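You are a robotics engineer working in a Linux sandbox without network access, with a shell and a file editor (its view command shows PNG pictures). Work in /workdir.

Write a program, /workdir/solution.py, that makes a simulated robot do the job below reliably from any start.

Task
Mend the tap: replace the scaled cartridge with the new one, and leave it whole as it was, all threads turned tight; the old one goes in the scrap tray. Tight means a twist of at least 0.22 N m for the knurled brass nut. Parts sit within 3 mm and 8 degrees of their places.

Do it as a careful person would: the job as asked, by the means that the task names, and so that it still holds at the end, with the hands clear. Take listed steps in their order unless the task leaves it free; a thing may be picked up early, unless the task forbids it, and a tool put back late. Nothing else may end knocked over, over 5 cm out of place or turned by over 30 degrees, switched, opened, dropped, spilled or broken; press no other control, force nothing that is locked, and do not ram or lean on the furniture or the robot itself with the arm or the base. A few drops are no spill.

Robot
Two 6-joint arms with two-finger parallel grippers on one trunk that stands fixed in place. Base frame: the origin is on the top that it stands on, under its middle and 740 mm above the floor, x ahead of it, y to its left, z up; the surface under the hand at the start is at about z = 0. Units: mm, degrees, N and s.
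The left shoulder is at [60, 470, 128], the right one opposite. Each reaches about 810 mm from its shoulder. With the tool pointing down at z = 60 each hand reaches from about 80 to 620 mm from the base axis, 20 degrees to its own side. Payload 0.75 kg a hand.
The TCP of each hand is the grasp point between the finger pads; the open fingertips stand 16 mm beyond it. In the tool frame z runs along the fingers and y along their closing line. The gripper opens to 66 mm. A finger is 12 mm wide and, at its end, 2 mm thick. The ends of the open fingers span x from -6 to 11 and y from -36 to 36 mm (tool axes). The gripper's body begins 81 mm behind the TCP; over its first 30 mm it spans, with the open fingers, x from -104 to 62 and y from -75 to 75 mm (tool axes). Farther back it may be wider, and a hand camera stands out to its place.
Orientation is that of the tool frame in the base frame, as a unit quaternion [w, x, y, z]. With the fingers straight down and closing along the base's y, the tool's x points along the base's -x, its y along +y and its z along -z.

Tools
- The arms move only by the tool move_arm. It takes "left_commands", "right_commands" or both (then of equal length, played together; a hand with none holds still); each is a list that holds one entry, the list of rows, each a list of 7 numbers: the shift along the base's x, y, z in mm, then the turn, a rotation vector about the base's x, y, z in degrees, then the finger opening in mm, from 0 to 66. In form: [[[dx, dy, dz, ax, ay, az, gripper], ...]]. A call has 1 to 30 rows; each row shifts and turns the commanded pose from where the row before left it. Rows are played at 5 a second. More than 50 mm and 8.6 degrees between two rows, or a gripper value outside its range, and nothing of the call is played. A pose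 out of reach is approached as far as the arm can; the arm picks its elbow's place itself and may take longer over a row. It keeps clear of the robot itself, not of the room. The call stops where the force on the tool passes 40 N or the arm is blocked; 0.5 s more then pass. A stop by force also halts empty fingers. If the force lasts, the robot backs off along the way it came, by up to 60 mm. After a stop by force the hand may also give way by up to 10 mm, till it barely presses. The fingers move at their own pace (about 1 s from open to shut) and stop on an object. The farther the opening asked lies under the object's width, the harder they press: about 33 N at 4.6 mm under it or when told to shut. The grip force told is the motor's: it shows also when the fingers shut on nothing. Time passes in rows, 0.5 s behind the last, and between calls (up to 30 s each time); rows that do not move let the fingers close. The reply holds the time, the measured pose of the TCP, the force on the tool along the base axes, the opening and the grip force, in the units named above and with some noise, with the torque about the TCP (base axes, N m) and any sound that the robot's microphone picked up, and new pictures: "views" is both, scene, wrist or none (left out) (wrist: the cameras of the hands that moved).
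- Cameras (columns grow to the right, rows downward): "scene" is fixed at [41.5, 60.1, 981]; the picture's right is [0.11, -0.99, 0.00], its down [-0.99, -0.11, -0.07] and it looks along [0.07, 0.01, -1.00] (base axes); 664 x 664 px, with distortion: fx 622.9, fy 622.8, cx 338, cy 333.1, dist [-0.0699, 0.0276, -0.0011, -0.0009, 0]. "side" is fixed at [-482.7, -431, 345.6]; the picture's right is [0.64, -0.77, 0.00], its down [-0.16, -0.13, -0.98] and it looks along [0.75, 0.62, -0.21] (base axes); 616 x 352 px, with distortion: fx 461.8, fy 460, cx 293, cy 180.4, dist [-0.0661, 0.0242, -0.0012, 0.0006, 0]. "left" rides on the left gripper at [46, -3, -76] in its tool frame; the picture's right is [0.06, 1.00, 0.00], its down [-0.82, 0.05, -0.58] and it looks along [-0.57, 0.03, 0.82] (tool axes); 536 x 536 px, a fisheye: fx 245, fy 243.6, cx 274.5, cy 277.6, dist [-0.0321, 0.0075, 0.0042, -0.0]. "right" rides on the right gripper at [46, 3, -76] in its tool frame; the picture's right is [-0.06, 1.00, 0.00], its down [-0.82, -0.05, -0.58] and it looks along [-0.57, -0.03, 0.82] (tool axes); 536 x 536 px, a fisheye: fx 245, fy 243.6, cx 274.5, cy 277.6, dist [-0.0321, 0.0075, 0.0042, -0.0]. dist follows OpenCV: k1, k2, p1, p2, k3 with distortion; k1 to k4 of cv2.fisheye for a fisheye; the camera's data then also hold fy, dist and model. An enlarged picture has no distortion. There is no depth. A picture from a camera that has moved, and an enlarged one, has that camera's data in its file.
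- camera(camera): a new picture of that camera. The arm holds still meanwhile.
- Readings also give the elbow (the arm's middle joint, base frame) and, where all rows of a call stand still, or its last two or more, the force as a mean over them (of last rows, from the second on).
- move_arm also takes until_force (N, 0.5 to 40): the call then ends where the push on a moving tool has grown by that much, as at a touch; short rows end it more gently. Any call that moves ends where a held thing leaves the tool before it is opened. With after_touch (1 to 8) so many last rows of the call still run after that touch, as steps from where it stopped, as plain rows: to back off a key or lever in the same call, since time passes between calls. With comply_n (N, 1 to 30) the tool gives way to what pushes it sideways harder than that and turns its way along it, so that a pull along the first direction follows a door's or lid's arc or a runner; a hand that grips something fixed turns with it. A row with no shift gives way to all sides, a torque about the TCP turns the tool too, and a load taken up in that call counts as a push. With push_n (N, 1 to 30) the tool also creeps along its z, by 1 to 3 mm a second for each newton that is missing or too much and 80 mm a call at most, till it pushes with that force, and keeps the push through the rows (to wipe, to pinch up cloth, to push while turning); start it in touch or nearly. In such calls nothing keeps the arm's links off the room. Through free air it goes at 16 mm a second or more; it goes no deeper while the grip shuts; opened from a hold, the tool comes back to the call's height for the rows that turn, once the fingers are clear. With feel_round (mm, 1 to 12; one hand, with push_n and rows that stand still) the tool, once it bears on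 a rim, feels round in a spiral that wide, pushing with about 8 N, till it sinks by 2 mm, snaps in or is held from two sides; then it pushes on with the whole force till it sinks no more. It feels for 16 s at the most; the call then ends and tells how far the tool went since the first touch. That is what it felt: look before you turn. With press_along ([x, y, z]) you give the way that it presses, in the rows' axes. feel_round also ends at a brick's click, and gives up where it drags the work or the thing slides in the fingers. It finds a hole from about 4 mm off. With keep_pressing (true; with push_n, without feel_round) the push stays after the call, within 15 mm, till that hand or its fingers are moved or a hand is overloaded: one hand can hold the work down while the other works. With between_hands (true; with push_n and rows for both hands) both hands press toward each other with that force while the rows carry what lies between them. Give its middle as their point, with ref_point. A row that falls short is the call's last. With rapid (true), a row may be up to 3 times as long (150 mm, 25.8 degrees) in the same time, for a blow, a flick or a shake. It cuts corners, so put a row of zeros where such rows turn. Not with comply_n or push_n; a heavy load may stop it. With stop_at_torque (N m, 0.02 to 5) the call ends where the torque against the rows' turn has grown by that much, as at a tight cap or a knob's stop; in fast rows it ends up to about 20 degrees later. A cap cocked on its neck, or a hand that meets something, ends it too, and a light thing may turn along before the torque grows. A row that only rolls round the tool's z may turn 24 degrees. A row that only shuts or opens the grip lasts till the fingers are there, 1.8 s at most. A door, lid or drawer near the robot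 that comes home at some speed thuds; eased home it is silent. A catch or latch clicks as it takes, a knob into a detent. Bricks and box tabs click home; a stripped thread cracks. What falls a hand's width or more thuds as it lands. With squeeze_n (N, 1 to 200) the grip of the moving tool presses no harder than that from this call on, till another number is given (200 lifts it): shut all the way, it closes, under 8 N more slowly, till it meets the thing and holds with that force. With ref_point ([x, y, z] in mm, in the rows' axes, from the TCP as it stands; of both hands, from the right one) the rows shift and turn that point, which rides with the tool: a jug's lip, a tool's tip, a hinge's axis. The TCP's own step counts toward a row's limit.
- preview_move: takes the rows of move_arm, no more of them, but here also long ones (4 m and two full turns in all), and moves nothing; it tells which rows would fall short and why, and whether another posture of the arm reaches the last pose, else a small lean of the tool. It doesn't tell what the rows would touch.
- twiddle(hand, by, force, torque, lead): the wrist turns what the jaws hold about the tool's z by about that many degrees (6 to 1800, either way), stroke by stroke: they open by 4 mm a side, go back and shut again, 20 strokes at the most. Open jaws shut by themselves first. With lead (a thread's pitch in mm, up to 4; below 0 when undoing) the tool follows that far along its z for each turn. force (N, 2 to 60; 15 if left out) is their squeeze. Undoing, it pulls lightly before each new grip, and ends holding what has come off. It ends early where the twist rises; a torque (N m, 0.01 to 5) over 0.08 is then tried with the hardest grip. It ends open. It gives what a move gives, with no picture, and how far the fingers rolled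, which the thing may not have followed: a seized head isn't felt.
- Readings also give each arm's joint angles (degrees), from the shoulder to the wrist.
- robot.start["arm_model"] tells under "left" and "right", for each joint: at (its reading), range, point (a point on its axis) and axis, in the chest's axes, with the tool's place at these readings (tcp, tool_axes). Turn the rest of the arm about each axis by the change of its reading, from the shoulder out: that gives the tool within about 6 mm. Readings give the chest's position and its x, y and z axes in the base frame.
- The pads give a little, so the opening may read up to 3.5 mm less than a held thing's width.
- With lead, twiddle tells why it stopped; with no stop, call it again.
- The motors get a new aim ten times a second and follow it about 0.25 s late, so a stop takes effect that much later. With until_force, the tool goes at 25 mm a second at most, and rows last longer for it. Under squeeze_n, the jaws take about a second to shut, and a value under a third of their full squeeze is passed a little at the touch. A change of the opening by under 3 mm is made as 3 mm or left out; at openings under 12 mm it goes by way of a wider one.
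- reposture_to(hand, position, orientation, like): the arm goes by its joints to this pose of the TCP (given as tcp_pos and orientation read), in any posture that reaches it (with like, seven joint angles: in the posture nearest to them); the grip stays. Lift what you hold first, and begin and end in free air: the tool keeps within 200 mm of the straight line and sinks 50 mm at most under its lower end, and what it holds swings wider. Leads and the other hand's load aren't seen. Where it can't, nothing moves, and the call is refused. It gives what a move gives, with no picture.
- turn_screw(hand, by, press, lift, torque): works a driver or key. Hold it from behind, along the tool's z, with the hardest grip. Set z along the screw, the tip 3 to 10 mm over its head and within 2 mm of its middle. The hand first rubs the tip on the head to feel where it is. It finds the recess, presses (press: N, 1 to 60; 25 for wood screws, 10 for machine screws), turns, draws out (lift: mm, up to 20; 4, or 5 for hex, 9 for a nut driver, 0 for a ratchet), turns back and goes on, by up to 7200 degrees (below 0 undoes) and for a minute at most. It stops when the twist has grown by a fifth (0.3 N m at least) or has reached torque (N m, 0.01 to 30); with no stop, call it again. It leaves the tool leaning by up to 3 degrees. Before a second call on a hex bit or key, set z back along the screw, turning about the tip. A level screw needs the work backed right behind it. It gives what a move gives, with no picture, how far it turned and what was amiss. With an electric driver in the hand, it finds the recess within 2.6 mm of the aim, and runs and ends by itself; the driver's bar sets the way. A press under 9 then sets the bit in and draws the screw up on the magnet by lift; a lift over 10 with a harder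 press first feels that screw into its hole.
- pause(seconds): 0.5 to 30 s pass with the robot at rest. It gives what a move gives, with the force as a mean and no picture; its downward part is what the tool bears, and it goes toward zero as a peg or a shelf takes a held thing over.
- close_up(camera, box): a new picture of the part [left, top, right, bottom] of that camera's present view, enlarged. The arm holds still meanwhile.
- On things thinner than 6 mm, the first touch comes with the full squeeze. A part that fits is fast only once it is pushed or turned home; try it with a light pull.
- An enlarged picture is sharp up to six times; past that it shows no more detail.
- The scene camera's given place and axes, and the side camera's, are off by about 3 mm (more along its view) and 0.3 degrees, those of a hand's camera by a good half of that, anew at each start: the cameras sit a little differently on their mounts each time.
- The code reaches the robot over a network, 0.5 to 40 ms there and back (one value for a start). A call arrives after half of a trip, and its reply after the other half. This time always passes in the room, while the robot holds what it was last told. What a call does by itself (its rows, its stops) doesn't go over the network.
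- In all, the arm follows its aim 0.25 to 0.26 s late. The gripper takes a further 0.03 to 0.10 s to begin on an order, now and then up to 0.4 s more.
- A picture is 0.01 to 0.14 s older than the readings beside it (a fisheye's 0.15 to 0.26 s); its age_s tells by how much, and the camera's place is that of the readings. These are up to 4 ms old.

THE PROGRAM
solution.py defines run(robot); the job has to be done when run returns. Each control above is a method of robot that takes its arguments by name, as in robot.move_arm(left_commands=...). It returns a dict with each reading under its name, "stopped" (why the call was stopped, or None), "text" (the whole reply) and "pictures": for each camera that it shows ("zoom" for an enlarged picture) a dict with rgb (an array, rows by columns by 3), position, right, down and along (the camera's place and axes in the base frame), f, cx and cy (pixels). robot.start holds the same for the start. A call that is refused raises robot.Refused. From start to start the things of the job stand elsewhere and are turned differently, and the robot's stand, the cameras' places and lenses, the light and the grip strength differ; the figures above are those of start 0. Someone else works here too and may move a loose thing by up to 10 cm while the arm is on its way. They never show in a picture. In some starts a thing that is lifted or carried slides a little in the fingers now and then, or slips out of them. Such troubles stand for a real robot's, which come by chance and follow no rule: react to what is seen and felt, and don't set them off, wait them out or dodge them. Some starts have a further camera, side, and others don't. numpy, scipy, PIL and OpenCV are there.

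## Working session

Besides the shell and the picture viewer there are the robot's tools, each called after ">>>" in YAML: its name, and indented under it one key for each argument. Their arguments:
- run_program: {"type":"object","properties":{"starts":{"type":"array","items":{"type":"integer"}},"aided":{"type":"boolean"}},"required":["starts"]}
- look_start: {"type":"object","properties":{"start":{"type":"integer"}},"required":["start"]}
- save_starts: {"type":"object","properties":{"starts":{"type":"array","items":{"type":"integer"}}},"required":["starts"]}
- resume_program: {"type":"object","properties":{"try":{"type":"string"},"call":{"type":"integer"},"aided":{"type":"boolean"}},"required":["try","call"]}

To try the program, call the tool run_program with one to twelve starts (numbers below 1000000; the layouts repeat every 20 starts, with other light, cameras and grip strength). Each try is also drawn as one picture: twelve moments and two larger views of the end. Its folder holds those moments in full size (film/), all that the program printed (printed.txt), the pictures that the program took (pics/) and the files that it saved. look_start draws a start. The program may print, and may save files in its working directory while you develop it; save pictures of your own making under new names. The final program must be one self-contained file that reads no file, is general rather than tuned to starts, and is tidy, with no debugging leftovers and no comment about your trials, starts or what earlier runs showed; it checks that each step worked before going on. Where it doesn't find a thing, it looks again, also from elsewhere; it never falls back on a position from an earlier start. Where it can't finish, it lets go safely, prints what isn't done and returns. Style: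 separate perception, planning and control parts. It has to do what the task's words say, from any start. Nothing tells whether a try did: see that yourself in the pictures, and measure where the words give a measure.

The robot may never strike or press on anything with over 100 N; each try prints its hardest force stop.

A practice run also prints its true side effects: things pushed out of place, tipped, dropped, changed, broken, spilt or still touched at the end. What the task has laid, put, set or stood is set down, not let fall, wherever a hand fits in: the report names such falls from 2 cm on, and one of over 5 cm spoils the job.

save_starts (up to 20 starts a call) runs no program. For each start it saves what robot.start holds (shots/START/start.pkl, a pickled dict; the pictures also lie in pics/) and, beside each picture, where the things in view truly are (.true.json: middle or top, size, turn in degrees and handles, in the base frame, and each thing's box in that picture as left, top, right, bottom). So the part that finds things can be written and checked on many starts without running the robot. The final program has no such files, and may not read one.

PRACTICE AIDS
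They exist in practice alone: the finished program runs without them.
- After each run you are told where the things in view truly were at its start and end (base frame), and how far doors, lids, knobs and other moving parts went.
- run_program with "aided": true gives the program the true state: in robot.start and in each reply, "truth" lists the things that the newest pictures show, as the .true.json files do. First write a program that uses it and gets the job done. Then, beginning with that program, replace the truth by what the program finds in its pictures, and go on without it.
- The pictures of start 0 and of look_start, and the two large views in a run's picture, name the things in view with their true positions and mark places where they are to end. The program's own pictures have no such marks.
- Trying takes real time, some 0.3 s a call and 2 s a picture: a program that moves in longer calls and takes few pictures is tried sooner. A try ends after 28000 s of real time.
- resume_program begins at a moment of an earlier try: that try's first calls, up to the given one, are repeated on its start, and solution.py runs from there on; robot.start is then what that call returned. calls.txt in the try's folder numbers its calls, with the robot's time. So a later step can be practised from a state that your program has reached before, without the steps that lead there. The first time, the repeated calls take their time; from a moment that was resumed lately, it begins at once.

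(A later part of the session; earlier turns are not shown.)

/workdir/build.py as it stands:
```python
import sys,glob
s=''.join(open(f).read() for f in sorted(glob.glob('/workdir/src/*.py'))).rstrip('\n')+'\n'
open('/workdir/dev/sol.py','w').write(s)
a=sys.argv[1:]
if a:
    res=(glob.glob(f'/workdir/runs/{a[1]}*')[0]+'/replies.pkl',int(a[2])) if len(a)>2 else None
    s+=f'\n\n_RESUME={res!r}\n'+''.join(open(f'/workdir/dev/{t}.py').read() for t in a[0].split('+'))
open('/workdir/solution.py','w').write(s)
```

```bash
cd /workdir; cat solution.py | sed -n 1250,1800p
```

```text
                    z = np.minimum(z, np.maximum(ceiling, floor))
                    way = np.vstack([(*ends[0], first, start[2, 3]), np.c_[plan, z],
                                     (*ends[1], last, goal[2, 3])])
                    return [upright(x, y, z, yaw) @ DOWN
                            for x, y, yaw, z in in_rows(way, (26, 26, 7.5, 22))[1:]]
        raise NoWay("there is no way to that place")


def in_rows(corners, limits):
    """Evenly spaced points along a line with corners, no step longer than the limits."""
    corners = np.array(corners, float)
    run = np.r_[0, np.cumsum(np.linalg.norm(np.diff(corners, axis=0) / limits, axis=1) + 1e-9)]
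    marks = np.linspace(0, run[-1], int(run[-1]) + 2)
    return np.stack([np.interp(marks, run, column) for column in corners.T], axis=1)


def arch(floor, first, last):
    """The lowest heights over `floor`, from `first` to `last`, that rise once and sink once."""
    padded = np.r_[floor[0], floor, floor[-1]]
    floor = np.max([padded[:-2], floor, padded[2:], np.full_like(floor, min(first, last))], axis=0)
    return np.minimum(np.maximum.accumulate(floor), np.maximum.accumulate(floor[::-1])[::-1])


# ======================================================================================
# Planning: grips with a leaning hand, for parts that have fallen over or stand awkwardly
# ======================================================================================

MOST_LEAN = 52
PUSH = 70  # how far the fingers go to push a part out of a corner


def wide_opening(part):
    return min(max(part.holds.values()) + 22, OPEN)


def fits_between(part, held, width):
    """Whether fingers that close to this width meet nothing else of the part on their way."""
    x, y, z = carry(held, part.body).T
    return not np.any((np.abs(x - 2) < 10) & (z < 17) & (np.abs(y) > width / 2 + 2) | (z < -70))


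def rests(part, held):
    """Poses of the tool in which its load rests on the origin, with their costs, the best first.

    Let go, the load falls onto its foot if it is tilted by less than `tipping`, and else onto its
    side, from where it has to be taken once more.
    """
    tipping = np.degrees(np.arctan2(part.radius - abs(part.middle[1]), part.middle[2]))
    gripper, options = gripper_underside(wide_opening(part)), []
    for lean in np.linspace(-MOST_LEAN, MOST_LEAN, 17):
        tool = pose(turn=(0, lean, 0)) @ DOWN
        load, own = carry(tool @ held, part.body)[:, 2], carry(tool, gripper)[:, 2]
        x, y, z = carry(tool @ held, part.middle)
        floor, tilt = min(load.min(), own.min()), tilt_of(tool @ held)
        awkward = (max(load.min() + 3 - own.min(), 0)
                   + max(z - floor - np.hypot(part.radius, part.middle[2]), 0))
        cost = np.interp(tilt, (0, 0.3 * tipping, 0.75 * tipping, tipping, 86, 180),
                         (0, 6, 40, 110, 110, 500))
        cost += (lean / 15) ** 2 + 0.3 * np.ptp(load) + 6 * awkward
        options.append((cost, pose((-x, -y, -floor)) @ tool))
    return sorted(options, key=SCORE)


def ways_in(bench, arm, options, points):
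    """The ways into those of these poses that are clear and in reach, the cheapest first."""
    for _, tool in sorted(options, key=SCORE):
        way = bench.swing(arm, tool, points)
        if (way[0][2, 3] < arm.ceiling(way[0][:2, 3]) + 12 and arm.reaches(way)
                and all(bench.clearance(each, points) for each in way[:-1])):
            yield way


def grips(part):
    """How a tool may be turned against a part, with the height of the grip and its width.

    What has rolled up against something may leave only its two ends free.
    """
    for yaw in range(0, 360, 15):
        for slant, (z, width) in product(range(-180, 180, 10), part.holds.items()):
            yield upright(yaw=yaw) @ pose(turn=(0, slant, 0)) @ DOWN, z, width
        for roll in (-90, 90) if part in (DOME, NUT) else ():
            yield upright(yaw=yaw) @ pose(turn=(roll, 0, 0)) @ DOWN, part.height / 2, part.height


def grasps(bench, arm, part, placed, opening):
    """Ways to take a part that lies at this pose, such that it can be stood up afterwards."""
    gripper, options = gripper_underside(opening), []
    gripper[:, 2] -= 3 * (part is RING)  # for so flat a part the fingertips may graze the table
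    for turn, z, width in grips(part):
        lean, slope = lean_of(placed @ turn), abs((placed @ turn)[2, 1])
        possible = lean <= MOST_LEAN and slope <= 0.3 and width + 8 <= opening
        for short in (4, 9, 15) if possible else ():
            held = upright(z=short) @ inverse(turn) @ upright(z=-z)
            tool = placed @ inverse(held)
            room = fits_between(part, held, width) and bench.clearance(tool, gripper)
            if room:
                cost = (lean / 14) ** 2 + 100 * slope + (short / 3) ** 2
                cost += abs(z - part.middle[2]) / 2 + rests(part, held)[0][0]
                options.append((cost - room, tool))
    return ways_in(bench, arm, options, gripper)


def pushes(bench, arm, part, placed):
    """Ways to set the shut fingers behind a part, from where they push it toward the open."""
    body, middle = carry(placed, part.body), carry(placed, part.middle)
    gripper, options = gripper_underside(SHUT), []
    height = body[:, 2].min() + 16 + min(np.ptp(body[:, 2]) / 2, 8)
    for heading in circle(24):
        path = np.linspace(0, PUSH, 6)[:, None, None] * heading
        buried = np.mean(bench.heights((body + path)[..., :2], -1) > body[:, 2] + 3, axis=1)
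        if buried.max() > buried[0] + 0.01:
            continue
        crowding = np.mean([bench.heights((body + path[-2])[:, :2], gap) > 0 for gap in MARGINS])
        behind = middle + (min((body - middle) @ heading) - PUSH / 5) * heading
        for yaw in range(0, 360, 30):
            tool = upright(*behind[:2], height, yaw) @ DOWN
            room = min(bench.clearance(pose(shift[0]) @ tool, gripper) for shift in path)
            if room:
                options.append((100 * crowding - room, tool))
    return ways_in(bench, arm, options, gripper)


def landings(bench, arm, part, held, near):
    """Ways to set down a load that lies aslant in the fingers, at a free place.

    A place is better if the hand can lean there the opposite way too, for a further grip.
    """
    gripper, options = gripper_underside(wide_opening(part)), []
    spots = bench.free_spots([arm], part, near)[::4]
    for cost, rest in rests(part, held)[:5]:
        for (rank, xy), yaw in product(enumerate(spots), range(0, 360, 20)):
            room, opposite = (bench.clearance(upright(*xy, 4, yaw + turn) @ rest, gripper)
                              for turn in (0, 180))
            if room:
                options.append((cost + 0.5 * rank - room - opposite, upright(*xy, 0, yaw) @ rest))
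    return ways_in(bench, arm, options, np.vstack([gripper, hull(part, held)]))


# ======================================================================================
# Control
# ======================================================================================

# How far each joint hangs beyond its command, and how far it trails it either way by friction.
SAG = np.array([0, 0.8, 0.55, 0, 0.1, 0])
DEAD_BAND = np.array([0.24, 0.58, 0.37, 0.08, 0.04, 0.24])
TOO_CLOSE = "the arm would meet the robot's body"


def pushing(force):
    """The options of a move during which the hand pushes straight down."""
    return {"push_n": force, "press_along": [0, 0, -1]}


class Hand:
    """Moves one hand and takes its pictures. Poses are true ones, as far as they are known."""

    def __init__(self, robot, side):
        self.robot, self.side = robot, side
        self.arm = Arm(robot.start, side)
        self.lens = View(robot.start["pictures"][side])
        self.table_colour = None
        self.slack = np.zeros(6)  # by how much the command leads each joint
        self.width = OPEN  # the opening that is asked for
        self.load, self.held = None, None  # the part in the fingers and its pose in the tool frame
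        self.snapped = False  # whether a part has been heard to snap home
        self.note(robot.start)

    def note(self, reply):
        tool = read_tool(reply, self.side)
        angles = np.array(reply[f"{self.side}_joint angles"])[self.arm.moving]
        self.joints = self.arm.solve(tool, angles)
        self.pose = self.arm.forward(self.joints + self.arm.offsets)
        self.opening = reply[f"{self.side}_opening"]
        self.torque = reply[f"{self.side}_wrist_torque"] @ tool[:3, 2]
        self.reply = reply
        self.snapped |= "snap" in str(reply.get("heard"))

    def command(self, joints):
        """The commanded pose at which the arm has these joint angles."""
        return self.arm.forward(joints + self.slack - SAG)

    @property
    def roll_axis(self):
        return self.command(self.joints)[:3, 2]

    @property
    def load_pose(self):
        return self.pose @ self.held

    @property
    def underside(self):
        points = gripper_underside(self.opening)
        return np.vstack([points, hull(self.load, self.held)]) if self.load else points

    # Pictures

    def look(self, point=None, half=125):
        """A picture from this hand: the whole view, or the part of it round a point enlarged."""
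        if point is None:
            picture = self.robot.camera(camera=self.side)["pictures"][self.side]
        else:
            middle = self.lens.pixels(carry(inverse(self.pose @ self.arm.mount), point))
            corner = np.clip(middle - half, 0, self.lens.size - 2 * half - 1).astype(int)
            frame_box = [*corner.tolist(), *(corner + 2 * half).tolist()]
            picture = self.robot.close_up(camera=self.side, box=frame_box)["pictures"]["zoom"]
        view = View(picture)
        view.joints = self.arm.solve(view.pose @ inverse(self.arm.given_mount), self.joints)
        view.table_colour = self.table_colour
        self.joints = view.joints
        self.place(view)
        for edges, within in finger_wedges(self.opening):
            edges, within = (carry(inverse(self.arm.mount), points) for points in (edges, within))
            normals = np.cross(edges[:, 0], edges[:, 1])
            view.blind.append(normals * np.sign(normals @ within)[:, None])
        return view

    def measure_mount(self):
        """Find where the camera sits on the hand from where it sees the open fingers."""
        view = self.look(self.pose[:3, 3])
        view.pose, view.blind = self.arm.given_mount, []
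        seen = match(view, FINGERS, np.eye(4), spread(2, 2, 3, 0.15, 0.15, 0.15))
        if seen.support > AGREED:
            self.arm.mount = self.arm.finger_mount = inverse(seen.pose) @ view.pose

    def place(self, view):
        """Give the hand and its latest view the poses that the present calibration tells."""
        self.pose = self.arm.forward(view.joints + self.arm.offsets)
        view.pose = self.pose @ self.arm.mount

    # Moves by position

    def orders(self, steps):
        """These steps of shift and turn in the form that the robot takes."""
        return {f"{self.side}_commands": [[[*map(float, step), self.width] for step in steps]]}

    def send(self, steps, **options):
        """Have one call play these steps; tell why it was stopped, if it was."""
        before = self.joints
        reply = self.robot.move_arm(**self.orders(steps), **options)
        self.note(reply)
        moved = self.joints - before
        self.slack = np.where(np.abs(moved) > 0.2, np.sign(moved) * DEAD_BAND, self.slack)
        return reply["stopped"] or (TOO_CLOSE if TOO_CLOSE in reply["text"] else None)

    def play(self, steps, **options):
        """Play any number of steps, of any length."""
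        rows = []
        for step in steps:
            pieces = int(max(np.linalg.norm(step[:3]) / 48, np.linalg.norm(step[3:]) / 8.4)) + 1
            rows += [step / pieces] * pieces
        for first in range(0, len(rows), 30):
            stop = self.send(rows[first:first + 30], **options)
            if stop:
                raise Mishap(f"the {self.side} arm stopped: {stop}")

    def can_follow(self, poses):
        """Ask the robot whether it can take the tool through these poses."""
        joints = [self.joints]
        for target in poses:
            joints.append(self.arm.solve(target, joints[-1] + self.arm.offsets) - self.arm.offsets)
        commands = [self.command(each) for each in joints]
        reply = self.robot.preview_move(**self.orders(map(step_between, commands, commands[1:])))
        return "every row is in reach" in reply["text"]

    def follow(self, poses):
        """Go through these poses, leading each joint by the play that it has to take up."""
        arm, joints = self.arm, self.joints
        commands = [self.command(joints)]
        for target in poses:
            ahead = arm.solve(target, joints + arm.offsets) - arm.offsets
            self.slack = np.clip(self.slack + 4 * (ahead - joints), -DEAD_BAND, DEAD_BAND)
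            commands.append(self.command(ahead))
            joints = ahead
        lead = joints + self.slack
        self.play([*map(step_between, commands, commands[1:]), STILL, STILL])
        self.slack = np.clip(lead - self.joints, -DEAD_BAND, DEAD_BAND)

    def glide(self, target, pace=15.0):
        """Go straight to a pose near by, at most `pace` mm to a row."""
        start = self.pose
        step = step_between(start, target)
        rows = int(max(np.linalg.norm(step[:3]) / pace, np.linalg.norm(step[3:]) / 7)) + 1
        self.follow([stepped(start, step * (row + 1) / rows) for row in range(rows)])

    def rise(self, height, pace=15.0):
        self.glide(upright(z=height) @ self.pose, pace)

    def settle(self, target, within=1.0, lever=0.0, within_height=2.0, sink=np.inf):
        """Correct the pose until the point `lever` beyond the TCP is this near to its aim.

        With `sink` the hand comes down by so much at a time. That leaves the joints bearing
        downward, so that the hand does not swerve when it goes on by feel.
        """
        tip = upright(z=lever)
        for attempt in range(12):
            miss = step_between(self.pose @ tip, target @ tip)
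            ease = 1 + 0.05 * attempt
            turned = np.linalg.norm(miss[3:]) > 0.7 * ease
            if (not turned and np.linalg.norm(miss[:2]) < within * ease
                    and abs(miss[2]) < within_height * ease):
                return
            miss[3:] *= turned
            miss[2] = max(miss[2], -sink)
            self.glide(stepped(self.pose @ tip, 0.92 * miss) @ inverse(tip))
        if np.abs(step_between(self.pose, target)).max() > 5:
            raise Mishap(f"the {self.side} hand does not get to its aim")

    def set_fingers(self, width):
        self.width = float(min(width, OPEN))
        self.play([STILL] * 2)

    # Moves by feel

    def press(self, force, rows=5):
        """Creep down, by 2 mm a second for each newton short of this force."""
        self.play([STILL] * rows, **pushing(force))

    def touch_down(self):
        """Lower the hand gently until it comes no farther."""
        for count in range(12):
            height = self.pose[2, 3]
            self.press(3, rows=8)
            if count and height - self.pose[2, 3] < 3:
                return
        raise Mishap("nothing is felt under the hand")

    def stir(self, drift, swing, radius=3.5):
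        """Push lightly while going round in a spiral, and swinging about the fingers' axis.

        The middle of the spiral moves by `drift`.
        """
        row = np.arange(30)
        reach = np.minimum(radius * row / 20, radius) * (row < 29)
        path = np.zeros((30, 6))
        path[:, 0], path[:, 1] = reach * np.cos(row * np.pi / 4), reach * np.sin(row * np.pi / 4)
        path[:, :2] += np.outer(np.minimum(row / 6, 1), drift)
        path[:, 3:] = np.outer(swing * row / 29 * np.sin(row * 2 * np.pi / 14.5), self.roll_axis)
        self.play(np.diff(path, axis=0), **pushing(2))

    def roll(self, angle, pace=22.0, **options):
        """Turn clockwise, as seen from the wrist, about the fingers' axis; tell how far it went."""
        before = self.joints[5]
        rows = int(abs(angle) / pace) + 1
        self.send([np.r_[0, 0, 0, self.roll_axis * angle / rows]] * rows, **options)
        return abs(self.joints[5] - before)


class Crew:
    """The two hands, of which only one is out over the bench at a time."""

    def __init__(self, robot, bench):
        self.bench = bench
        self.hands = [Hand(robot, side) for side in ("left", "right")]
        self.busy = None
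        for hand in self.hands:
            bench.places[Thing(f"{hand.side} arm", ARM_FOOT)] = upright(*hand.arm.shoulder[:2])

    @property
    def engaged(self):
        """The hand that holds a part, or else the one that is out."""
        return next((hand for hand in self.hands if hand.load), self.busy)

    @staticmethod
    def home(hand):
        return upright(*hand.arm.shoulder[:2] + [210, 0], 320) @ DOWN

    def use(self, hand):
        """Send the other hand home, and take the tap to be where this one has seen it."""
        if self.busy not in (None, hand):
            self.travel(self.busy, self.home(self.busy), least=200)
        self.busy = hand
        if hand and hand.arm.sightings:
            self.bench.move_tap(hand.arm.tap)

    def travel(self, hand, goal, least=0.0):
        self.use(hand)
        if lean_of(hand.pose) > 12:
            start, *_, over, _ = self.bench.swing(hand.arm, hand.pose, hand.underside)
            hand.glide(over, pace=10)
            hand.glide(start)
        hand.follow(self.bench.route(hand.arm, hand.pose, goal, hand.underside, least))

    def swing_in(self, hand, ways):
        """Bring a hand over the end of the first way that the robot can go; give that end."""
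        for way in islice(ways, 0, 24, 2):
            with suppress(NoWay):
                self.travel(hand, way[0], least=125)
                if hand.can_follow(way[1:]):
                    hand.glide(way[-2])
                    return way[-1]
        return None

    def nearest(self, place):
        """The hand that has the most height to spare at a place; the left one if both have."""
        return max(self.hands, key=lambda hand: hand.arm.ceiling(place[:2, 3])
                   + 20 * (hand.side == "left"))

    def able(self, *places):
        """The hands that can work at all these places, the one that is out already first."""
        def reaches(hand, place):
            need = TAP_CEILING if self.bench.at_tap(place) else TABLE_CEILING
            ceiling = hand.arm.ceiling(place[:2, 3])
            return ceiling >= need or (hand is self.nearest(place) and ceiling >= need - 70)

        hands = [hand for hand in self.hands if all(reaches(hand, place) for place in places)]
        return sorted(hands, key=lambda hand: hand is not self.busy)


# ======================================================================================
# The job: looking for things
# ======================================================================================

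class Scout:
    """Takes the cameras to the things and keeps the bench's record of them up to date."""

    def __init__(self, robot, bench, crew):
        self.robot, self.bench, self.crew = robot, bench, crew
        self.tap_deviations = np.array([7, 7, 5])  # how well the tap's x, y and yaw are known

    # Rough places, by colour

    def look_at_scene(self):
        view = View(self.robot.camera(camera="scene")["pictures"]["scene"])
        first = self.bench.scene
        view.table_colour = first.table_colour if first else table_colour(view)
        return view

    def spot(self, view, thing, centre=(180, 0), reach=420):
        """Search a view for a thing that stands on the table: its place, or None."""
        bench = self.bench
        beneath = {thing, TRAY if thing is OLD_CARTRIDGE else None} | bench.fitted
        score, place = search(view, thing, np.array(centre), reach,
                              allowed=lambda xy: bench.heights(xy, 5, beneath) == 0)
        return place if score > FOUND else None

    def visit(self, hand, goals):
        """Take a hand to each of these poses that it can get to, and pause there."""
        for goal in goals:
            with suppress(NoWay):
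                self.crew.travel(hand, goal, least=goal[2, 3])
                yield

    def look_round(self):
        """Views of the bench through the hands' cameras, from one place after another."""
        for hand in sorted(self.crew.hands, key=lambda hand: hand is not self.crew.busy):
            for _ in self.visit(hand, self.bench.lookouts(hand.arm)):
                yield hand.look()

    def hunt(self, thing):
        """Look for a thing all over the bench: from above, then through the hands' cameras."""
        self.crew.use(None)
        for view in chain([self.look_at_scene()], self.look_round(), self.look_round()):
            place = self.spot(view, thing)
            if place is not None:
                self.bench.places[thing] = place
                return
        raise GiveUp(f"the {thing.name} is nowhere to be seen")

    def refresh(self):
        """See from above whether the tray or the new cartridge has been moved."""
        view, places = self.look_at_scene(), self.bench.places
        for thing in (TRAY, NEW_CARTRIDGE):
            if thing in places and thing not in self.bench.fitted:
                place = self.spot(view, thing, places[thing][:2, 3], 130)
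                if place is not None and distance(place, places[thing]) > 25:
                    places[thing] = place

    def survey(self):
        bench, crew = self.bench, self.crew
        for hand in crew.hands:
            hand.glide(crew.home(hand), pace=30)
            hand.table_colour = table_colour(hand.look())
        bench.scene = self.look_at_scene()
        for thing in (LEAFLET, TAP, TRAY, NEW_CARTRIDGE):
            region = ((480, 150), 330) if thing is LEAFLET else ()
            place = self.spot(bench.scene, thing, *region)
            if place is not None:
                bench.places[thing] = place
        if LEAFLET in bench.places:  # how much room there is behind it does not show
            back = carry(bench.places[LEAFLET], [(-210, 160, 0), (210, 160, 0)])[:, 0].max()
            bench.places[WALL] = upright(x=back, yaw=-90)
        if TAP not in bench.places:
            self.tap_deviations = np.array([25, 25, 10])
        for thing in (TAP, TRAY, NEW_CARTRIDGE):
            if thing not in bench.places:
                self.hunt(thing)
        for part in (*COVERS, OLD_CARTRIDGE):
            bench.fit(part)
        self.calibrate(crew.nearest(bench.places[TAP]))

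    # The errors of the arms

    def calibrate(self, hand):
        """Learn the errors of an arm's readings by looking at the tap from several places."""
        bench, arm = self.bench, hand.arm
        expected, looks = bench.places[TAP], 0
        yaws = [yaw for yaw in TAP.yaws
                if abs(wrap(yaw - yaw_of(expected))) < 20 + 4 * self.tap_deviations[2]]
        hand.width = OPEN
        for looks, _ in enumerate(self.visit(hand, bench.tap_lookouts(arm)), start=1):
            if arm.finger_mount is arm.given_mount:
                hand.measure_mount()
            guess = bench.places[TAP]
            if not arm.sightings:
                score, guess = search(hand.look(), TAP, guess[:2, 3], 80, yaws=yaws)
                if score < FOUND:
                    continue
            view = hand.look(guess[:3, 3] + [0, 0, 50])
            board = match(view, BOARD, guess, spread(4, 4, 10, 3, 3, 4), bench.on_tap()).pose
            guesses = [guess, board] if arm.sightings else [board]
            self.sight_tap(hand, view, guesses, spread(3, 3, 3, 0.7, 0.7, 1), expected)
        if len(arm.sightings) <= looks / 2:
            arm.forget()
            bench.move_tap(expected)
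            self.tap_deviations *= 2
            raise Mishap("the tap cannot be made out")
        self.tap_deviations = np.array([1, 1, 2])

    def make_ready(self, hand):
        if not hand.arm.sightings:
            self.calibrate(hand)

    def sight_tap(self, hand, view, guesses, covariance, expected):
        bench = self.bench
        hiders = bench.on_tap() + ([(hand.load.shape, hand.load_pose)] if hand.load else [])
        seen = best_match(view, tap_shape(bench.fitted), guesses, covariance, hiders)
        if seen.support > AGREED:
            hand.arm.calibrate(view, seen, expected, self.tap_deviations)
            bench.move_tap(hand.arm.tap)
            hand.place(view)

    # Exact poses, by edges

    def see_on_tap(self, hand, part):
        """Measure where a part sits on the tap, with the hand over it; tell whether it is there."""
        bench, hiders = self.bench, self.bench.hiders(part)
        view = hand.look(carry(bench.seat(part), [0, 0, part.height / 2]))
        known = bench.places.get(part, bench.seat(part))
        seen = match(view, part.shape, known, spread(1.5, 1.5, 2, 0.3, 0.3, 2), hiders)
        if seen.support < AGREED:
            guesses = [known, *(bench.seat(part, rise) for rise in np.arange(0, part.entry + 4, 5))]
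            seen = best_match(view, part.shape, guesses, spread(2, 2, 3, 3, 3, 5), hiders)
        if seen.support > AGREED:
            bench.fitted.add(part)
            bench.places[part] = seen.pose if tilt_of(seen.pose) > 7 else levelled(seen.pose)
        return seen.support > AGREED

    def see_on_table(self, hand, part):
        """Measure where a part stands, with the hand over its last known place."""
        known = self.bench.places[part]
        view = hand.look(carry(known, [0, 0, part.height / 2]))
```

```bash
cd /workdir; cat solution.py | sed -n 1800,2364p
```

```text
        view = hand.look(carry(known, [0, 0, part.height / 2]))
        guess = search(view, part, known[:2, 3], 25, floor=known[2, 3])[1]
        if part is not LEVER:
            guess = upright(*guess[:3, 3], yaw_of(known))
        turns = (0, 30, -30) if part in CARTRIDGES else (0,)
        seen = best_match(view, part.shape, [guess @ upright(yaw=turn) for turn in turns],
                          spread(2, 2, 3, 0.5, 0.5, 7))
        if seen.support < AGREED - 0.05:
            self.bench.lose(part, known)
            raise Mishap(f"the {part.name} does not stand where it was")
        self.bench.places[part] = levelled(seen.pose)
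        return view

    def read_lug(self, hand):
        """Find how the new cartridge is turned, looking from several sides if need be."""
        bench, part = self.bench, NEW_CARTRIDGE
        for twist in (0, 110, -110, 50, -50):
            xy = bench.places[part][:2, 3]
            yaw = bench.best_yaw(hand.arm, xy, part.height + 34, {part}, twist=twist)
            self.crew.travel(hand, bench.hover(part, yaw), least=120)
            place = find_lug(self.see_on_table(hand, part), bench.places[part])
            if place is not None:
                bench.places[part] = place
                return
        raise Mishap("the lug of the new cartridge does not show")

    def see_load(self, hand):
        """Measure how the part lies in the fingers; the view, or None if it is not made out."""
        part, hiders = hand.load, self.bench.hiders(hand.load)
        view = hand.look(carry(hand.load_pose, [0, 0, part.height / 2]))
        # The part may shift along the pads and swing about the line between them.
        into_part = np.transpose([six(inverse(hand.held) @ from_six(step / 100) @ hand.held) * 100
                                  for step in np.eye(6)])
        covariance = into_part @ spread(2.5, 1, 3, 1, 4, 2) @ into_part.T
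        seen = match(view, part.shape, hand.load_pose, covariance, hiders)
        if seen.support < AGREED + 0.12:
            guesses = [hand.pose @ pose((x, 0, z), (0, swing, 0)) @ hand.held
                       for z in (0, 7, 14) for x in (0, -7, 7) for swing in (0, -15, 15)]
            seen = best_match(view, part.shape, guesses, covariance, hiders)
        if seen.support < AGREED - 0.03:
            return None
        hand.held = inverse(hand.pose) @ seen.pose
        return view

    # Parts that have slipped, fallen over or been moved

    def leads(self, part):
        """Points where a lost part may lie, the likeliest first."""
        bench = self.bench
        last, crown = bench.lost[part], np.r_[bench.places[TAP][:2, 3], 100]

        def blots(view, before=None):
            return clues(view, part, last[:2, 3], before, allowed=lambda points: (
                (bench.heights(points[..., :2], 6, {TRAY}) == 0) * (1 - bench.on_leaflet(points))))

        self.crew.use(None)
        bench.last_scene = self.look_at_scene()
        from_above = blots(bench.last_scene, bench.scene)
        yield from from_above[:1]
        if bench.at_tap(last, within=130) and last[2, 3] > 60:
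            yield crown
        yield from [np.r_[last[:2, 3], 20], *from_above[1:2], crown, *from_above[2:4]]
        for view in self.look_round():
            yield from blots(view)[:2]

    def examine(self, part, point):
        """Look at a point from two sides: how much a pose there is like the part, and that pose."""
        bench, hand = self.bench, self.crew.nearest(pose(point))
        self.make_ready(hand)
        views = [hand.look(point) for _ in self.visit(hand, bench.peepholes(hand.arm, point))]
        if len(views) < 2:
            return 0.0, None
        score, placed = Likeness(views, part, point, bench.hiders(part)).find(on_tap=point[2] > 60)
        return score * bench.admits(part, placed), placed

    def locate(self, part):
        """The pose of a lost part, or None.

        Less proof is asked where the part was last, and the more leads have been followed.
        """
        best, followed, last = (0.0, None), [], self.bench.lost[part][:3, 3]
        for point in self.leads(part):
            if all(np.linalg.norm(point - other) > 30 for other in followed):
                best = max(best, self.examine(part, point), key=SCORE)
                expected = point[2] < 60 and np.linalg.norm(point - last) < 60
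                if best[0] > max(0.2 - 0.02 * len(followed) - 0.05 * expected, 0.145):
                    return best[1]
                followed.append(point)
        return None

    def sits_on_tap(self, part):
        """Take a hand over the tap and tell whether the part is on it."""
        bench, tap = self.bench, self.bench.places[TAP]
        hand = self.crew.nearest(tap)
        yaw = bench.best_yaw(hand.arm, tap[:2, 3], 190, bench.fitted)
        self.crew.travel(hand, upright(*tap[:2, 3], 190, yaw) @ DOWN, least=190)
        return self.see_on_tap(hand, part)

    def find_lost(self, part):
        """Look for a lost part. Note where it stands; if it does not stand, give its pose."""
        bench, crew = self.bench, self.crew
        if bench.at_tap(bench.lost[part], within=50) and self.sits_on_tap(part):
            return None
        placed = self.locate(part)
        if placed is None:
            if self.sits_on_tap(part):
                return None
            raise GiveUp(f"the {part.name} is nowhere to be seen")
        middle = placed @ pose(part.middle)
        place = upright(*placed[:2, 3], TRAY_FLOOR * bench.in_tray(middle), yaw_of(placed))
        if part is OLD_CARTRIDGE and bench.in_tray(middle):
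            bench.places[part] = upright(*middle[:2, 3], TRAY_FLOOR)
            return None
        if tilt_of(placed) < 20 and placed[2, 3] < 12:
            hand, bench.places[part] = crew.nearest(place), place
            yaw = bench.best_yaw(hand.arm, place[:2, 3], part.height + 34, {part})
            with suppress(Mishap):
                crew.travel(hand, bench.hover(part, yaw), least=120)
                self.see_on_table(hand, part)
                return None
        bench.lose(part, middle)
        return placed

    def see_lying(self, hand, part, placed):
        """Correct the position of a part that lies anyhow, as seen from where the hand is now."""
        middle = carry(placed, part.middle)
        seen = match(hand.look(middle), part.contour, placed, spread(3, 3, 3, 2, 2, 2),
                     self.bench.hiders(part))
        return pose((carry(seen.pose, part.middle) - middle) * (seen.support > FOUND))


# ======================================================================================
# The job: handling things
# ======================================================================================

ATTEMPTS = 10
PITCH = 1.33  # of the nut's thread
TIGHT = 0.45  # N m as read, which takes in the friction of the wrist


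class Mender:
    def __init__(self, robot):
        self.robot, self.bench = robot, Bench()
        self.crew = Crew(robot, self.bench)
        self.scout = Scout(robot, self.bench, self.crew)

    def steps(self):
        yield "find the things", self.scout.survey
        for part in COVERS:
            yield f"take off the {part.name}", partial(self.take_off, part)
        yield "put the scaled cartridge into the scrap tray", self.scrap
        for part in (NEW_CARTRIDGE, *COVERS[::-1]):
            yield f"fit the {part.name}", partial(self.put_on, part)
        yield "move the hands clear", partial(self.crew.use, None)

    def attempt(self, step):
        """Do a step; after a mishap, put things in order and do it again."""
        for count in range(ATTEMPTS):
            try:
                if count:
                    self.recover()
                return step()
            except Mishap as mishap:
                print(f"  {mishap}")
        raise GiveUp("it went wrong again and again")

    # After a mishap

    def recover(self):
        self.empty_hand()
        for part in list(self.bench.lost):
            self.rescue(part)

    def empty_hand(self):
        """Get the hand that is at work empty and clear."""
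        hand, bench = self.crew.engaged, self.bench
        if hand is None:
            return
        hand.set_fingers(hand.width)
        part = hand.load
        # Fingers that have lost their load over the tap may have shut on the tap instead.
        on_tap = (part and bench.at_tap(hand.pose) and hand.pose[2, 3] < STEM_TOP + 22
                  and abs(hand.opening - part.width) > 3)
        if part and hand.width == SHUT and hand.opening > 4 and not on_tap:
            if part in bench.lost:
                return self.land(hand)
            if part not in bench.places:
                if bench.at_tap(hand.pose):
                    self.lift(hand, STEM_TOP)
                return self.park(hand, hand.pose[:2, 3])
            hand.touch_down()
        if part:
            bench.lose(part, hand.pose)
        self.let_go(hand)

    def withdraw(self):
        """Break the job off: put down what is held, if need be on what is below, and move clear."""
        def put_down():
            for hand in self.crew.hands:
                if hand.load:
                    hand.touch_down()
                    self.let_go(hand)

        for step in (self.empty_hand, put_down, partial(self.crew.use, None)):
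            with suppress(Mishap, GiveUp, self.robot.Refused):
                step()

    def let_go(self, hand):
        self.release(hand)
        hand.rise(max(min(hand.arm.ceiling(hand.pose[:2, 3]), 190) - hand.pose[2, 3], 0))
        hand.width = OPEN

    def rescue(self, part):
        """Find a lost part, and stand it up at a free place unless it stands already."""
        for _ in range(5):
            placed = self.scout.find_lost(part)
            if placed is None:
                del self.bench.lost[part]
                return
            self.land(self.pick_leaning(part, placed))
        raise Mishap(f"the {part.name} does not come to stand")

    def shift(self, part):
        """Move a part that cannot be taken from above to a free place, and begin the step anew."""
        placed = self.bench.places[part]
        self.bench.lose(part, placed)
        self.land(self.pick_leaning(part, placed))
        raise Mishap(f"the {part.name} stood awkwardly and has been moved")

    def approach(self, placed, opening, plan):
        """Bring a hand over the end of one of the ways planned for its arm: the hand, the end."""
        crew = self.crew
        for hand in sorted(crew.hands, key=lambda hand: hand is not crew.nearest(placed)):
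            self.scout.make_ready(hand)
            hand.width = opening
            tool = crew.swing_in(hand, plan(self.bench, hand.arm))
            if tool is not None:
                return hand, tool
        return None, None

    def push_out(self, part, placed):
        """Push a part that cannot be gripped where it lies, and begin the step anew."""
        hand, tool = self.approach(placed, SHUT, partial(pushes, part=part, placed=placed))
        if hand is None:
            raise Mishap(f"no hand can get at the {part.name}")
        over, middle = hand.pose, placed @ pose(part.middle)
        push = pose(PUSH * unit(step_between(tool, middle)[:3] * [1, 1, 0]))
        self.bench.lose(part, push @ middle)
        hand.glide(upright(z=8) @ tool, pace=8)
        hand.settle(tool, within=2)
        hand.glide(push @ tool, pace=4)
        hand.glide(pose(push[:3, 3] * 0.9) @ tool, pace=4)
        hand.rise(over[2, 3] - tool[2, 3])
        raise Mishap(f"the {part.name} was hemmed in and has been pushed")

    def pick_leaning(self, part, placed):
        """Take a part that lies anyhow, and give the hand that holds it."""
        for opening in wide_opening(part) - np.array([0, 10, 20]):
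            plan = partial(grasps, part=part, placed=placed, opening=opening)
            hand, tool = self.approach(placed, float(opening), plan)
            if hand:
                break
        else:
            self.push_out(part, placed)
        over, goal = hand.pose, self.scout.see_lying(hand, part, placed) @ tool
        hand.settle(upright(z=45) @ goal, within=2.5)
        hand.glide(upright(z=8) @ goal, pace=8)
        hand.settle(upright(z=8) @ goal, within=1.5)
        hand.glide(goal, pace=4)
        hand.set_fingers(SHUT)
        if all(abs(hand.opening - width) > 6 for *_, width in grips(part)):
            raise Mishap(f"the {part.name} is not between the fingers as it should be")
        hand.rise(over[2, 3] - goal[2, 3], pace=8)
        hand.load, hand.held = part, inverse(tool) @ placed
        return hand

    def land(self, hand):
        """Set down a load that lies aslant in the fingers; pressing swings it onto its foot."""
        bench, part = self.bench, hand.load
        near = bench.places[TAP][:2, 3]
        tool = self.crew.swing_in(hand, landings(bench, hand.arm, part, hand.held, near))
        if tool is None:
            raise GiveUp(f"there is no free place for the {part.name}")
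        hand.glide(upright(z=16) @ tool, pace=10)
        hand.touch_down()
        hand.press(10)
        hand.press(1)
        bench.lose(part, hand.load_pose @ pose(part.middle))
        self.release(hand)

    # Picking up and setting down

    def pick(self, hand, part, for_tap=False):
        """Take a part from the tap or from the table, and lift it clear."""
        bench, scout = self.bench, self.scout
        scout.make_ready(hand)
        fitted = part in bench.fitted
        screwed = fitted and part is NUT
        hand.width = min(part.width + 24, OPEN)
        if part is NEW_CARTRIDGE and for_tap and not fitted:
            scout.read_lug(hand)
        yaw = bench.stroke(hand.arm)[0] if screwed else bench.grip_yaw(hand.arm, part, for_tap)
        if yaw is None:
            self.shift(part)
        self.crew.travel(hand, bench.hover(part, yaw), least=120)
        if not fitted:
            scout.see_on_table(hand, part)
        elif not scout.see_on_tap(hand, part):
            bench.lose(part, bench.places[part])
            raise Mishap(f"the {part.name} does not show on the tap")
        place = bench.places[part]
        if fitted and abs(place[2, 3] - part.seat) < 2.5:
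            place[2, 3] = part.seat
        if part.grip_yaws:
            yaw += wrap(yaw_of(place) - yaw, 90)
        xy = carry(place, [0, 0, min(part.grip, part.height)])[:2]
        goal = upright(*xy, place[2, 3] + part.grip, yaw) @ DOWN
        if not (fitted or hand.can_follow([bench.hover(part, yaw), goal])):
            self.shift(part)
        hand.settle(bench.hover(part, yaw), within=2.5)
        hand.glide(upright(z=3) @ goal, pace=10)
        hand.settle(goal, within=1.2, within_height=1.0)
        hand.load, hand.held = part, inverse(goal) @ place
        self.take_hold(hand)
        if screwed:
            self.unscrew(hand)
        if fitted and part is RING:
            self.leave_cartridge(hand)
        self.lift(hand, (NECK_TOP if part in CARTRIDGES else STEM_TOP) if fitted else 0)
        self.check_hold(hand)
        bench.take(part)

    def leave_cartridge(self, hand):
        """Raise the ring a little and make sure that the cartridge under it does not follow."""
        bench = self.bench
        hand.rise(8, pace=4)
        bench.places[RING] = hand.load_pose
        for part in bench.fitted.intersection(CARTRIDGES):
            if self.scout.see_on_tap(hand, part) and bench.places[part][2, 3] > part.seat + 4:
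                bench.fit(part)
                raise Mishap("the fingers have caught the cartridge as well as the ring")

    @staticmethod
    def lift(hand, over):
        """Raise the hand until its load is clear of this height."""
        height = max(over + 14 + hand.held[2, 3], hand.pose[2, 3])
        hand.glide(upright(*hand.pose[:2, 3], height, yaw_of(hand.pose)) @ DOWN, pace=8)

    def take_hold(self, hand):
        hand.set_fingers(SHUT)
        self.check_hold(hand)

    @staticmethod
    def check_hold(hand):
        if abs(hand.opening - hand.load.width) > 3:
            raise Mishap(f"the {hand.load.name} is not between the fingers as it should be")

    @staticmethod
    def release(hand):
        hand.play([np.array([0, 0, 2.5, 0, 0, 0])])
        hand.set_fingers(hand.opening + 20)
        hand.load = None

    def set_down(self, hand, xy, floor=0.0):
        """Stand the part that the hand holds at this place."""
        bench, part = self.bench, hand.load
        self.scout.see_load(hand)
        hand.glide(upright(*xy, floor + 12, yaw_of(hand.load_pose)) @ inverse(hand.held), pace=10)
        hand.touch_down()
        place = upright(*hand.load_pose[:2, 3], floor, yaw_of(hand.load_pose))
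        self.release(hand)
        bench.places[part] = place
        hand.glide(bench.hover(part, yaw_of(hand.pose)))
        self.scout.see_on_table(hand, part)

    def park(self, hand, near, others=()):
        """Stand the hand's load at a free place that the other hands given reach as well."""
        bench, part = self.bench, hand.load
        self.scout.refresh()
        xy = bench.free_spots([each.arm for each in (hand, *others)], part, near)[0]
        twist = hand.arm.twist(hand.pose[:2, 3], yaw_of(hand.pose))
        yaw = bench.best_yaw(hand.arm, xy, part.grip, twist=twist, load=hull(part, hand.held))
        self.crew.travel(hand, upright(*xy, hand.held[2, 3] + 24, yaw) @ DOWN)
        self.set_down(hand, xy)

    def fetch(self, part, goal, for_tap=False):
        """Get a part into a hand that reaches the goal, by way of the table if need be."""
        crew, places = self.crew, self.bench.places
        takers, givers = crew.able(goal), crew.able(places[part])
        if not takers:
            raise GiveUp(f"the place for the {part.name} is out of reach")
        if not givers:
            self.shift(part)
        if not crew.able(places[part], goal):
            between = (places[part][:2, 3] + goal[:2, 3]) / 2
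            self.pick(givers[0], part)
            self.park(givers[0], between, takers[:1])
        hand = next(iter(crew.able(places[part], goal)), takers[0])
        self.pick(hand, part, for_tap)
        return hand

    # The nut

    def regrip(self, hand, yaw):
        """Open the fingers round the nut, turn the wrist to this yaw and take hold again."""
        hand.set_fingers(OPEN)
        arm, xy = hand.arm, hand.pose[:2, 3]
        hand.roll(arm.twist(xy, yaw_of(hand.pose)) - arm.twist(xy, yaw))
        middle = self.bench.seat(NUT, NUT.proud / 2 + NUT.grip)[:3, 3]
        hand.settle(upright(*middle, yaw) @ DOWN, within=1.3)
        self.take_hold(hand)

    def turn_nut(self, hand, angle, **options):
        turned = hand.roll(angle, **options)
        self.check_hold(hand)
        return turned

    def unscrew(self, hand):
        low, high = self.bench.stroke(hand.arm)
        loose = self.bench.places[NUT][2, 3] > NUT.seat + NUT.proud - 1.5
        to_go = 0 if loose else 360 * NUT.proud / PITCH + 90
        for stroke in range(20):
            height = hand.pose[2, 3]
            if stroke or not loose:
                to_go -= self.turn_nut(hand, -np.clip(to_go + 10, 70, high - low))
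            if to_go <= 0:
                hand.rise(18, pace=4)
                if hand.pose[2, 3] - height > 8:
                    return
                hand.play([np.array([0, 0, -18, 0, 0, 0])])
            self.regrip(hand, low)
        raise Mishap("the nut does not come off")

    def screw(self, hand):
        low, high = self.bench.stroke(hand.arm)
        self.turn_nut(hand, min(high - low, 150), pace=15, **pushing(3))
        self.bench.fit(NUT)
        for _ in range(24):
            self.regrip(hand, high)
            self.turn_nut(hand, high - low, pace=10, stop_at_torque=0.15)
            if hand.reply["stopped"]:
                self.regrip(hand, high)
                for _ in range(20):
                    hand.play([np.r_[0, 0, 0, 3 * hand.roll_axis], STILL, STILL])
                    if -hand.torque > TIGHT:
                        return
        raise Mishap("the nut does not come tight")

    # The steps

    def take_off(self, part):
        if part in self.bench.fitted:
            tap = self.bench.places[TAP]
            hand = self.crew.nearest(tap)
            self.pick(hand, part)
            self.park(hand, tap[:2, 3])

    def scrap(self):
        bench, part = self.bench, OLD_CARTRIDGE
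        if bench.in_tray(bench.places[part]):
            return
        self.scout.refresh()
        hand, height = self.fetch(part, bench.places[TRAY]), part.grip + 55
        for _ in range(4):
            known = bench.places[TRAY]
            yaw = bench.best_yaw(hand.arm, known[:2, 3], part.grip, {TRAY})
            self.crew.travel(hand, upright(*known[:2, 3], height, yaw) @ DOWN, least=height)
            place = self.scout.spot(hand.look(), TRAY, known[:2, 3], 130)
            if place is None:
                self.scout.hunt(TRAY)
                continue
            bench.places[TRAY] = place
            if distance(place, known) < 20:
                self.set_down(hand, place[:2, 3], TRAY_FLOOR)
                break
        if part not in bench.places or not bench.in_tray(bench.places[part]):
            raise Mishap("the scaled cartridge is not in the scrap tray")

    def line_up(self, hand):
        """Bring the hand's load upright over its seat, just short of where it may touch."""
        bench, part = self.bench, hand.load
        tap = bench.places[TAP]
        yaw = yaw_of(tap) - yaw_of(hand.load_pose) + yaw_of(hand.pose)  # the part is then as it was
        if part is NUT:
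            yaw = bench.stroke(hand.arm)[1]
        elif not part.grip_yaws:
            yaws = yaw + np.arange(-180, 180, 10.0)
            twist = np.clip(hand.arm.twist(tap[:2, 3], yaw), -60, 60)
            yaw = yaws[bench.merit_at_tap(hand.arm, part, yaws, twist).argmax()]
        over = NECK_TOP if part in CARTRIDGES else STEM_TOP
        self.crew.travel(hand, upright(*tap[:2, 3], over + 18 + part.grip, yaw) @ DOWN)
        view = self.scout.see_load(hand)
        if view is None or not firmly_held(part, hand.held):
            raise Mishap(f"the {part.name} has shifted in the fingers")
        self.scout.sight_tap(hand, view, [tap], spread(1, 1, 1.5, 0.3, 0.3, 0.5), tap)
        turn = 0 if part.grip_yaws else yaw_of(hand.load_pose) - yaw_of(tap)
        goal = bench.seat(part) @ upright(yaw=turn) @ inverse(hand.held)
        hand.settle(upright(z=over + 14 - part.seat) @ goal, within=1.5, lever=part.grip)
        if over > part.seat + part.entry:
            hand.glide(upright(z=part.entry + 13) @ goal, pace=6)
        hand.settle(upright(z=part.entry + 3) @ goal, within=0.8, lever=part.grip, sink=3.5)

    def feel_in(self, hand):
        """Lower the load onto the tap, working it in where it catches; tell whether it is in."""
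        part = hand.load
        depth = part.seat + part.proud + 3
        for count in range(4):
            if count:
                miss = step_between(hand.load_pose, self.bench.seat(part))[:2]
                hand.stir(miss, swing=8 if part.grip_yaws and count > 1 else 0)
            hand.touch_down()
            if count and hand.load_pose[2, 3] > depth:
                self.scout.see_load(hand)
            if hand.load_pose[2, 3] < depth:
                return True
            if tilt_of(hand.load_pose) > 5:
                break
        return False

    def insert(self, hand):
        for _ in range(4):
            self.line_up(hand)
            hand.snapped = False
            if self.feel_in(hand):
                return
            self.lift(hand, NECK_TOP if hand.load in CARTRIDGES else STEM_TOP)
        raise Mishap(f"the {hand.load.name} does not go in")

    @staticmethod
    def snap_home(hand):
        for force in (8, 14, 19, 24, 29, 30):
            if not hand.snapped:
                hand.press(force)
        hand.press(1)
        if not hand.snapped:
            raise Mishap(f"the {hand.load.name} does not snap home")

    def put_on(self, part):
        bench = self.bench
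        hand = self.fetch(part, bench.places[TAP], for_tap=True)
        self.insert(hand)
        if part is NUT:
            self.screw(hand)
        elif part.proud:
            self.snap_home(hand)
        self.release(hand)
        bench.fit(part)
        hand.glide(bench.hover(part, yaw_of(hand.pose)))
        if not self.scout.see_on_tap(hand, part) or bench.places[part][2, 3] > part.seat + 2.8:
            raise Mishap(f"the {part.name} does not sit as it should")
        bench.fit(part)


def run(robot):
    mender = Mender(robot)
    steps = list(mender.steps())
    for index, (name, step) in enumerate(steps):
        print(name)
        try:
            mender.attempt(step)
        except Exception as reason:  # whatever it was, the hands have to let go safely
            print(f"Stopped: {reason}. Not done: {'; '.join(name for name, _ in steps[index:])}.")
            mender.withdraw()
            return
    print("The tap is mended.")
```

```bash
cd /workdir; cp -r src src_v57; python build.py dbg
```

```text
(no output)
```

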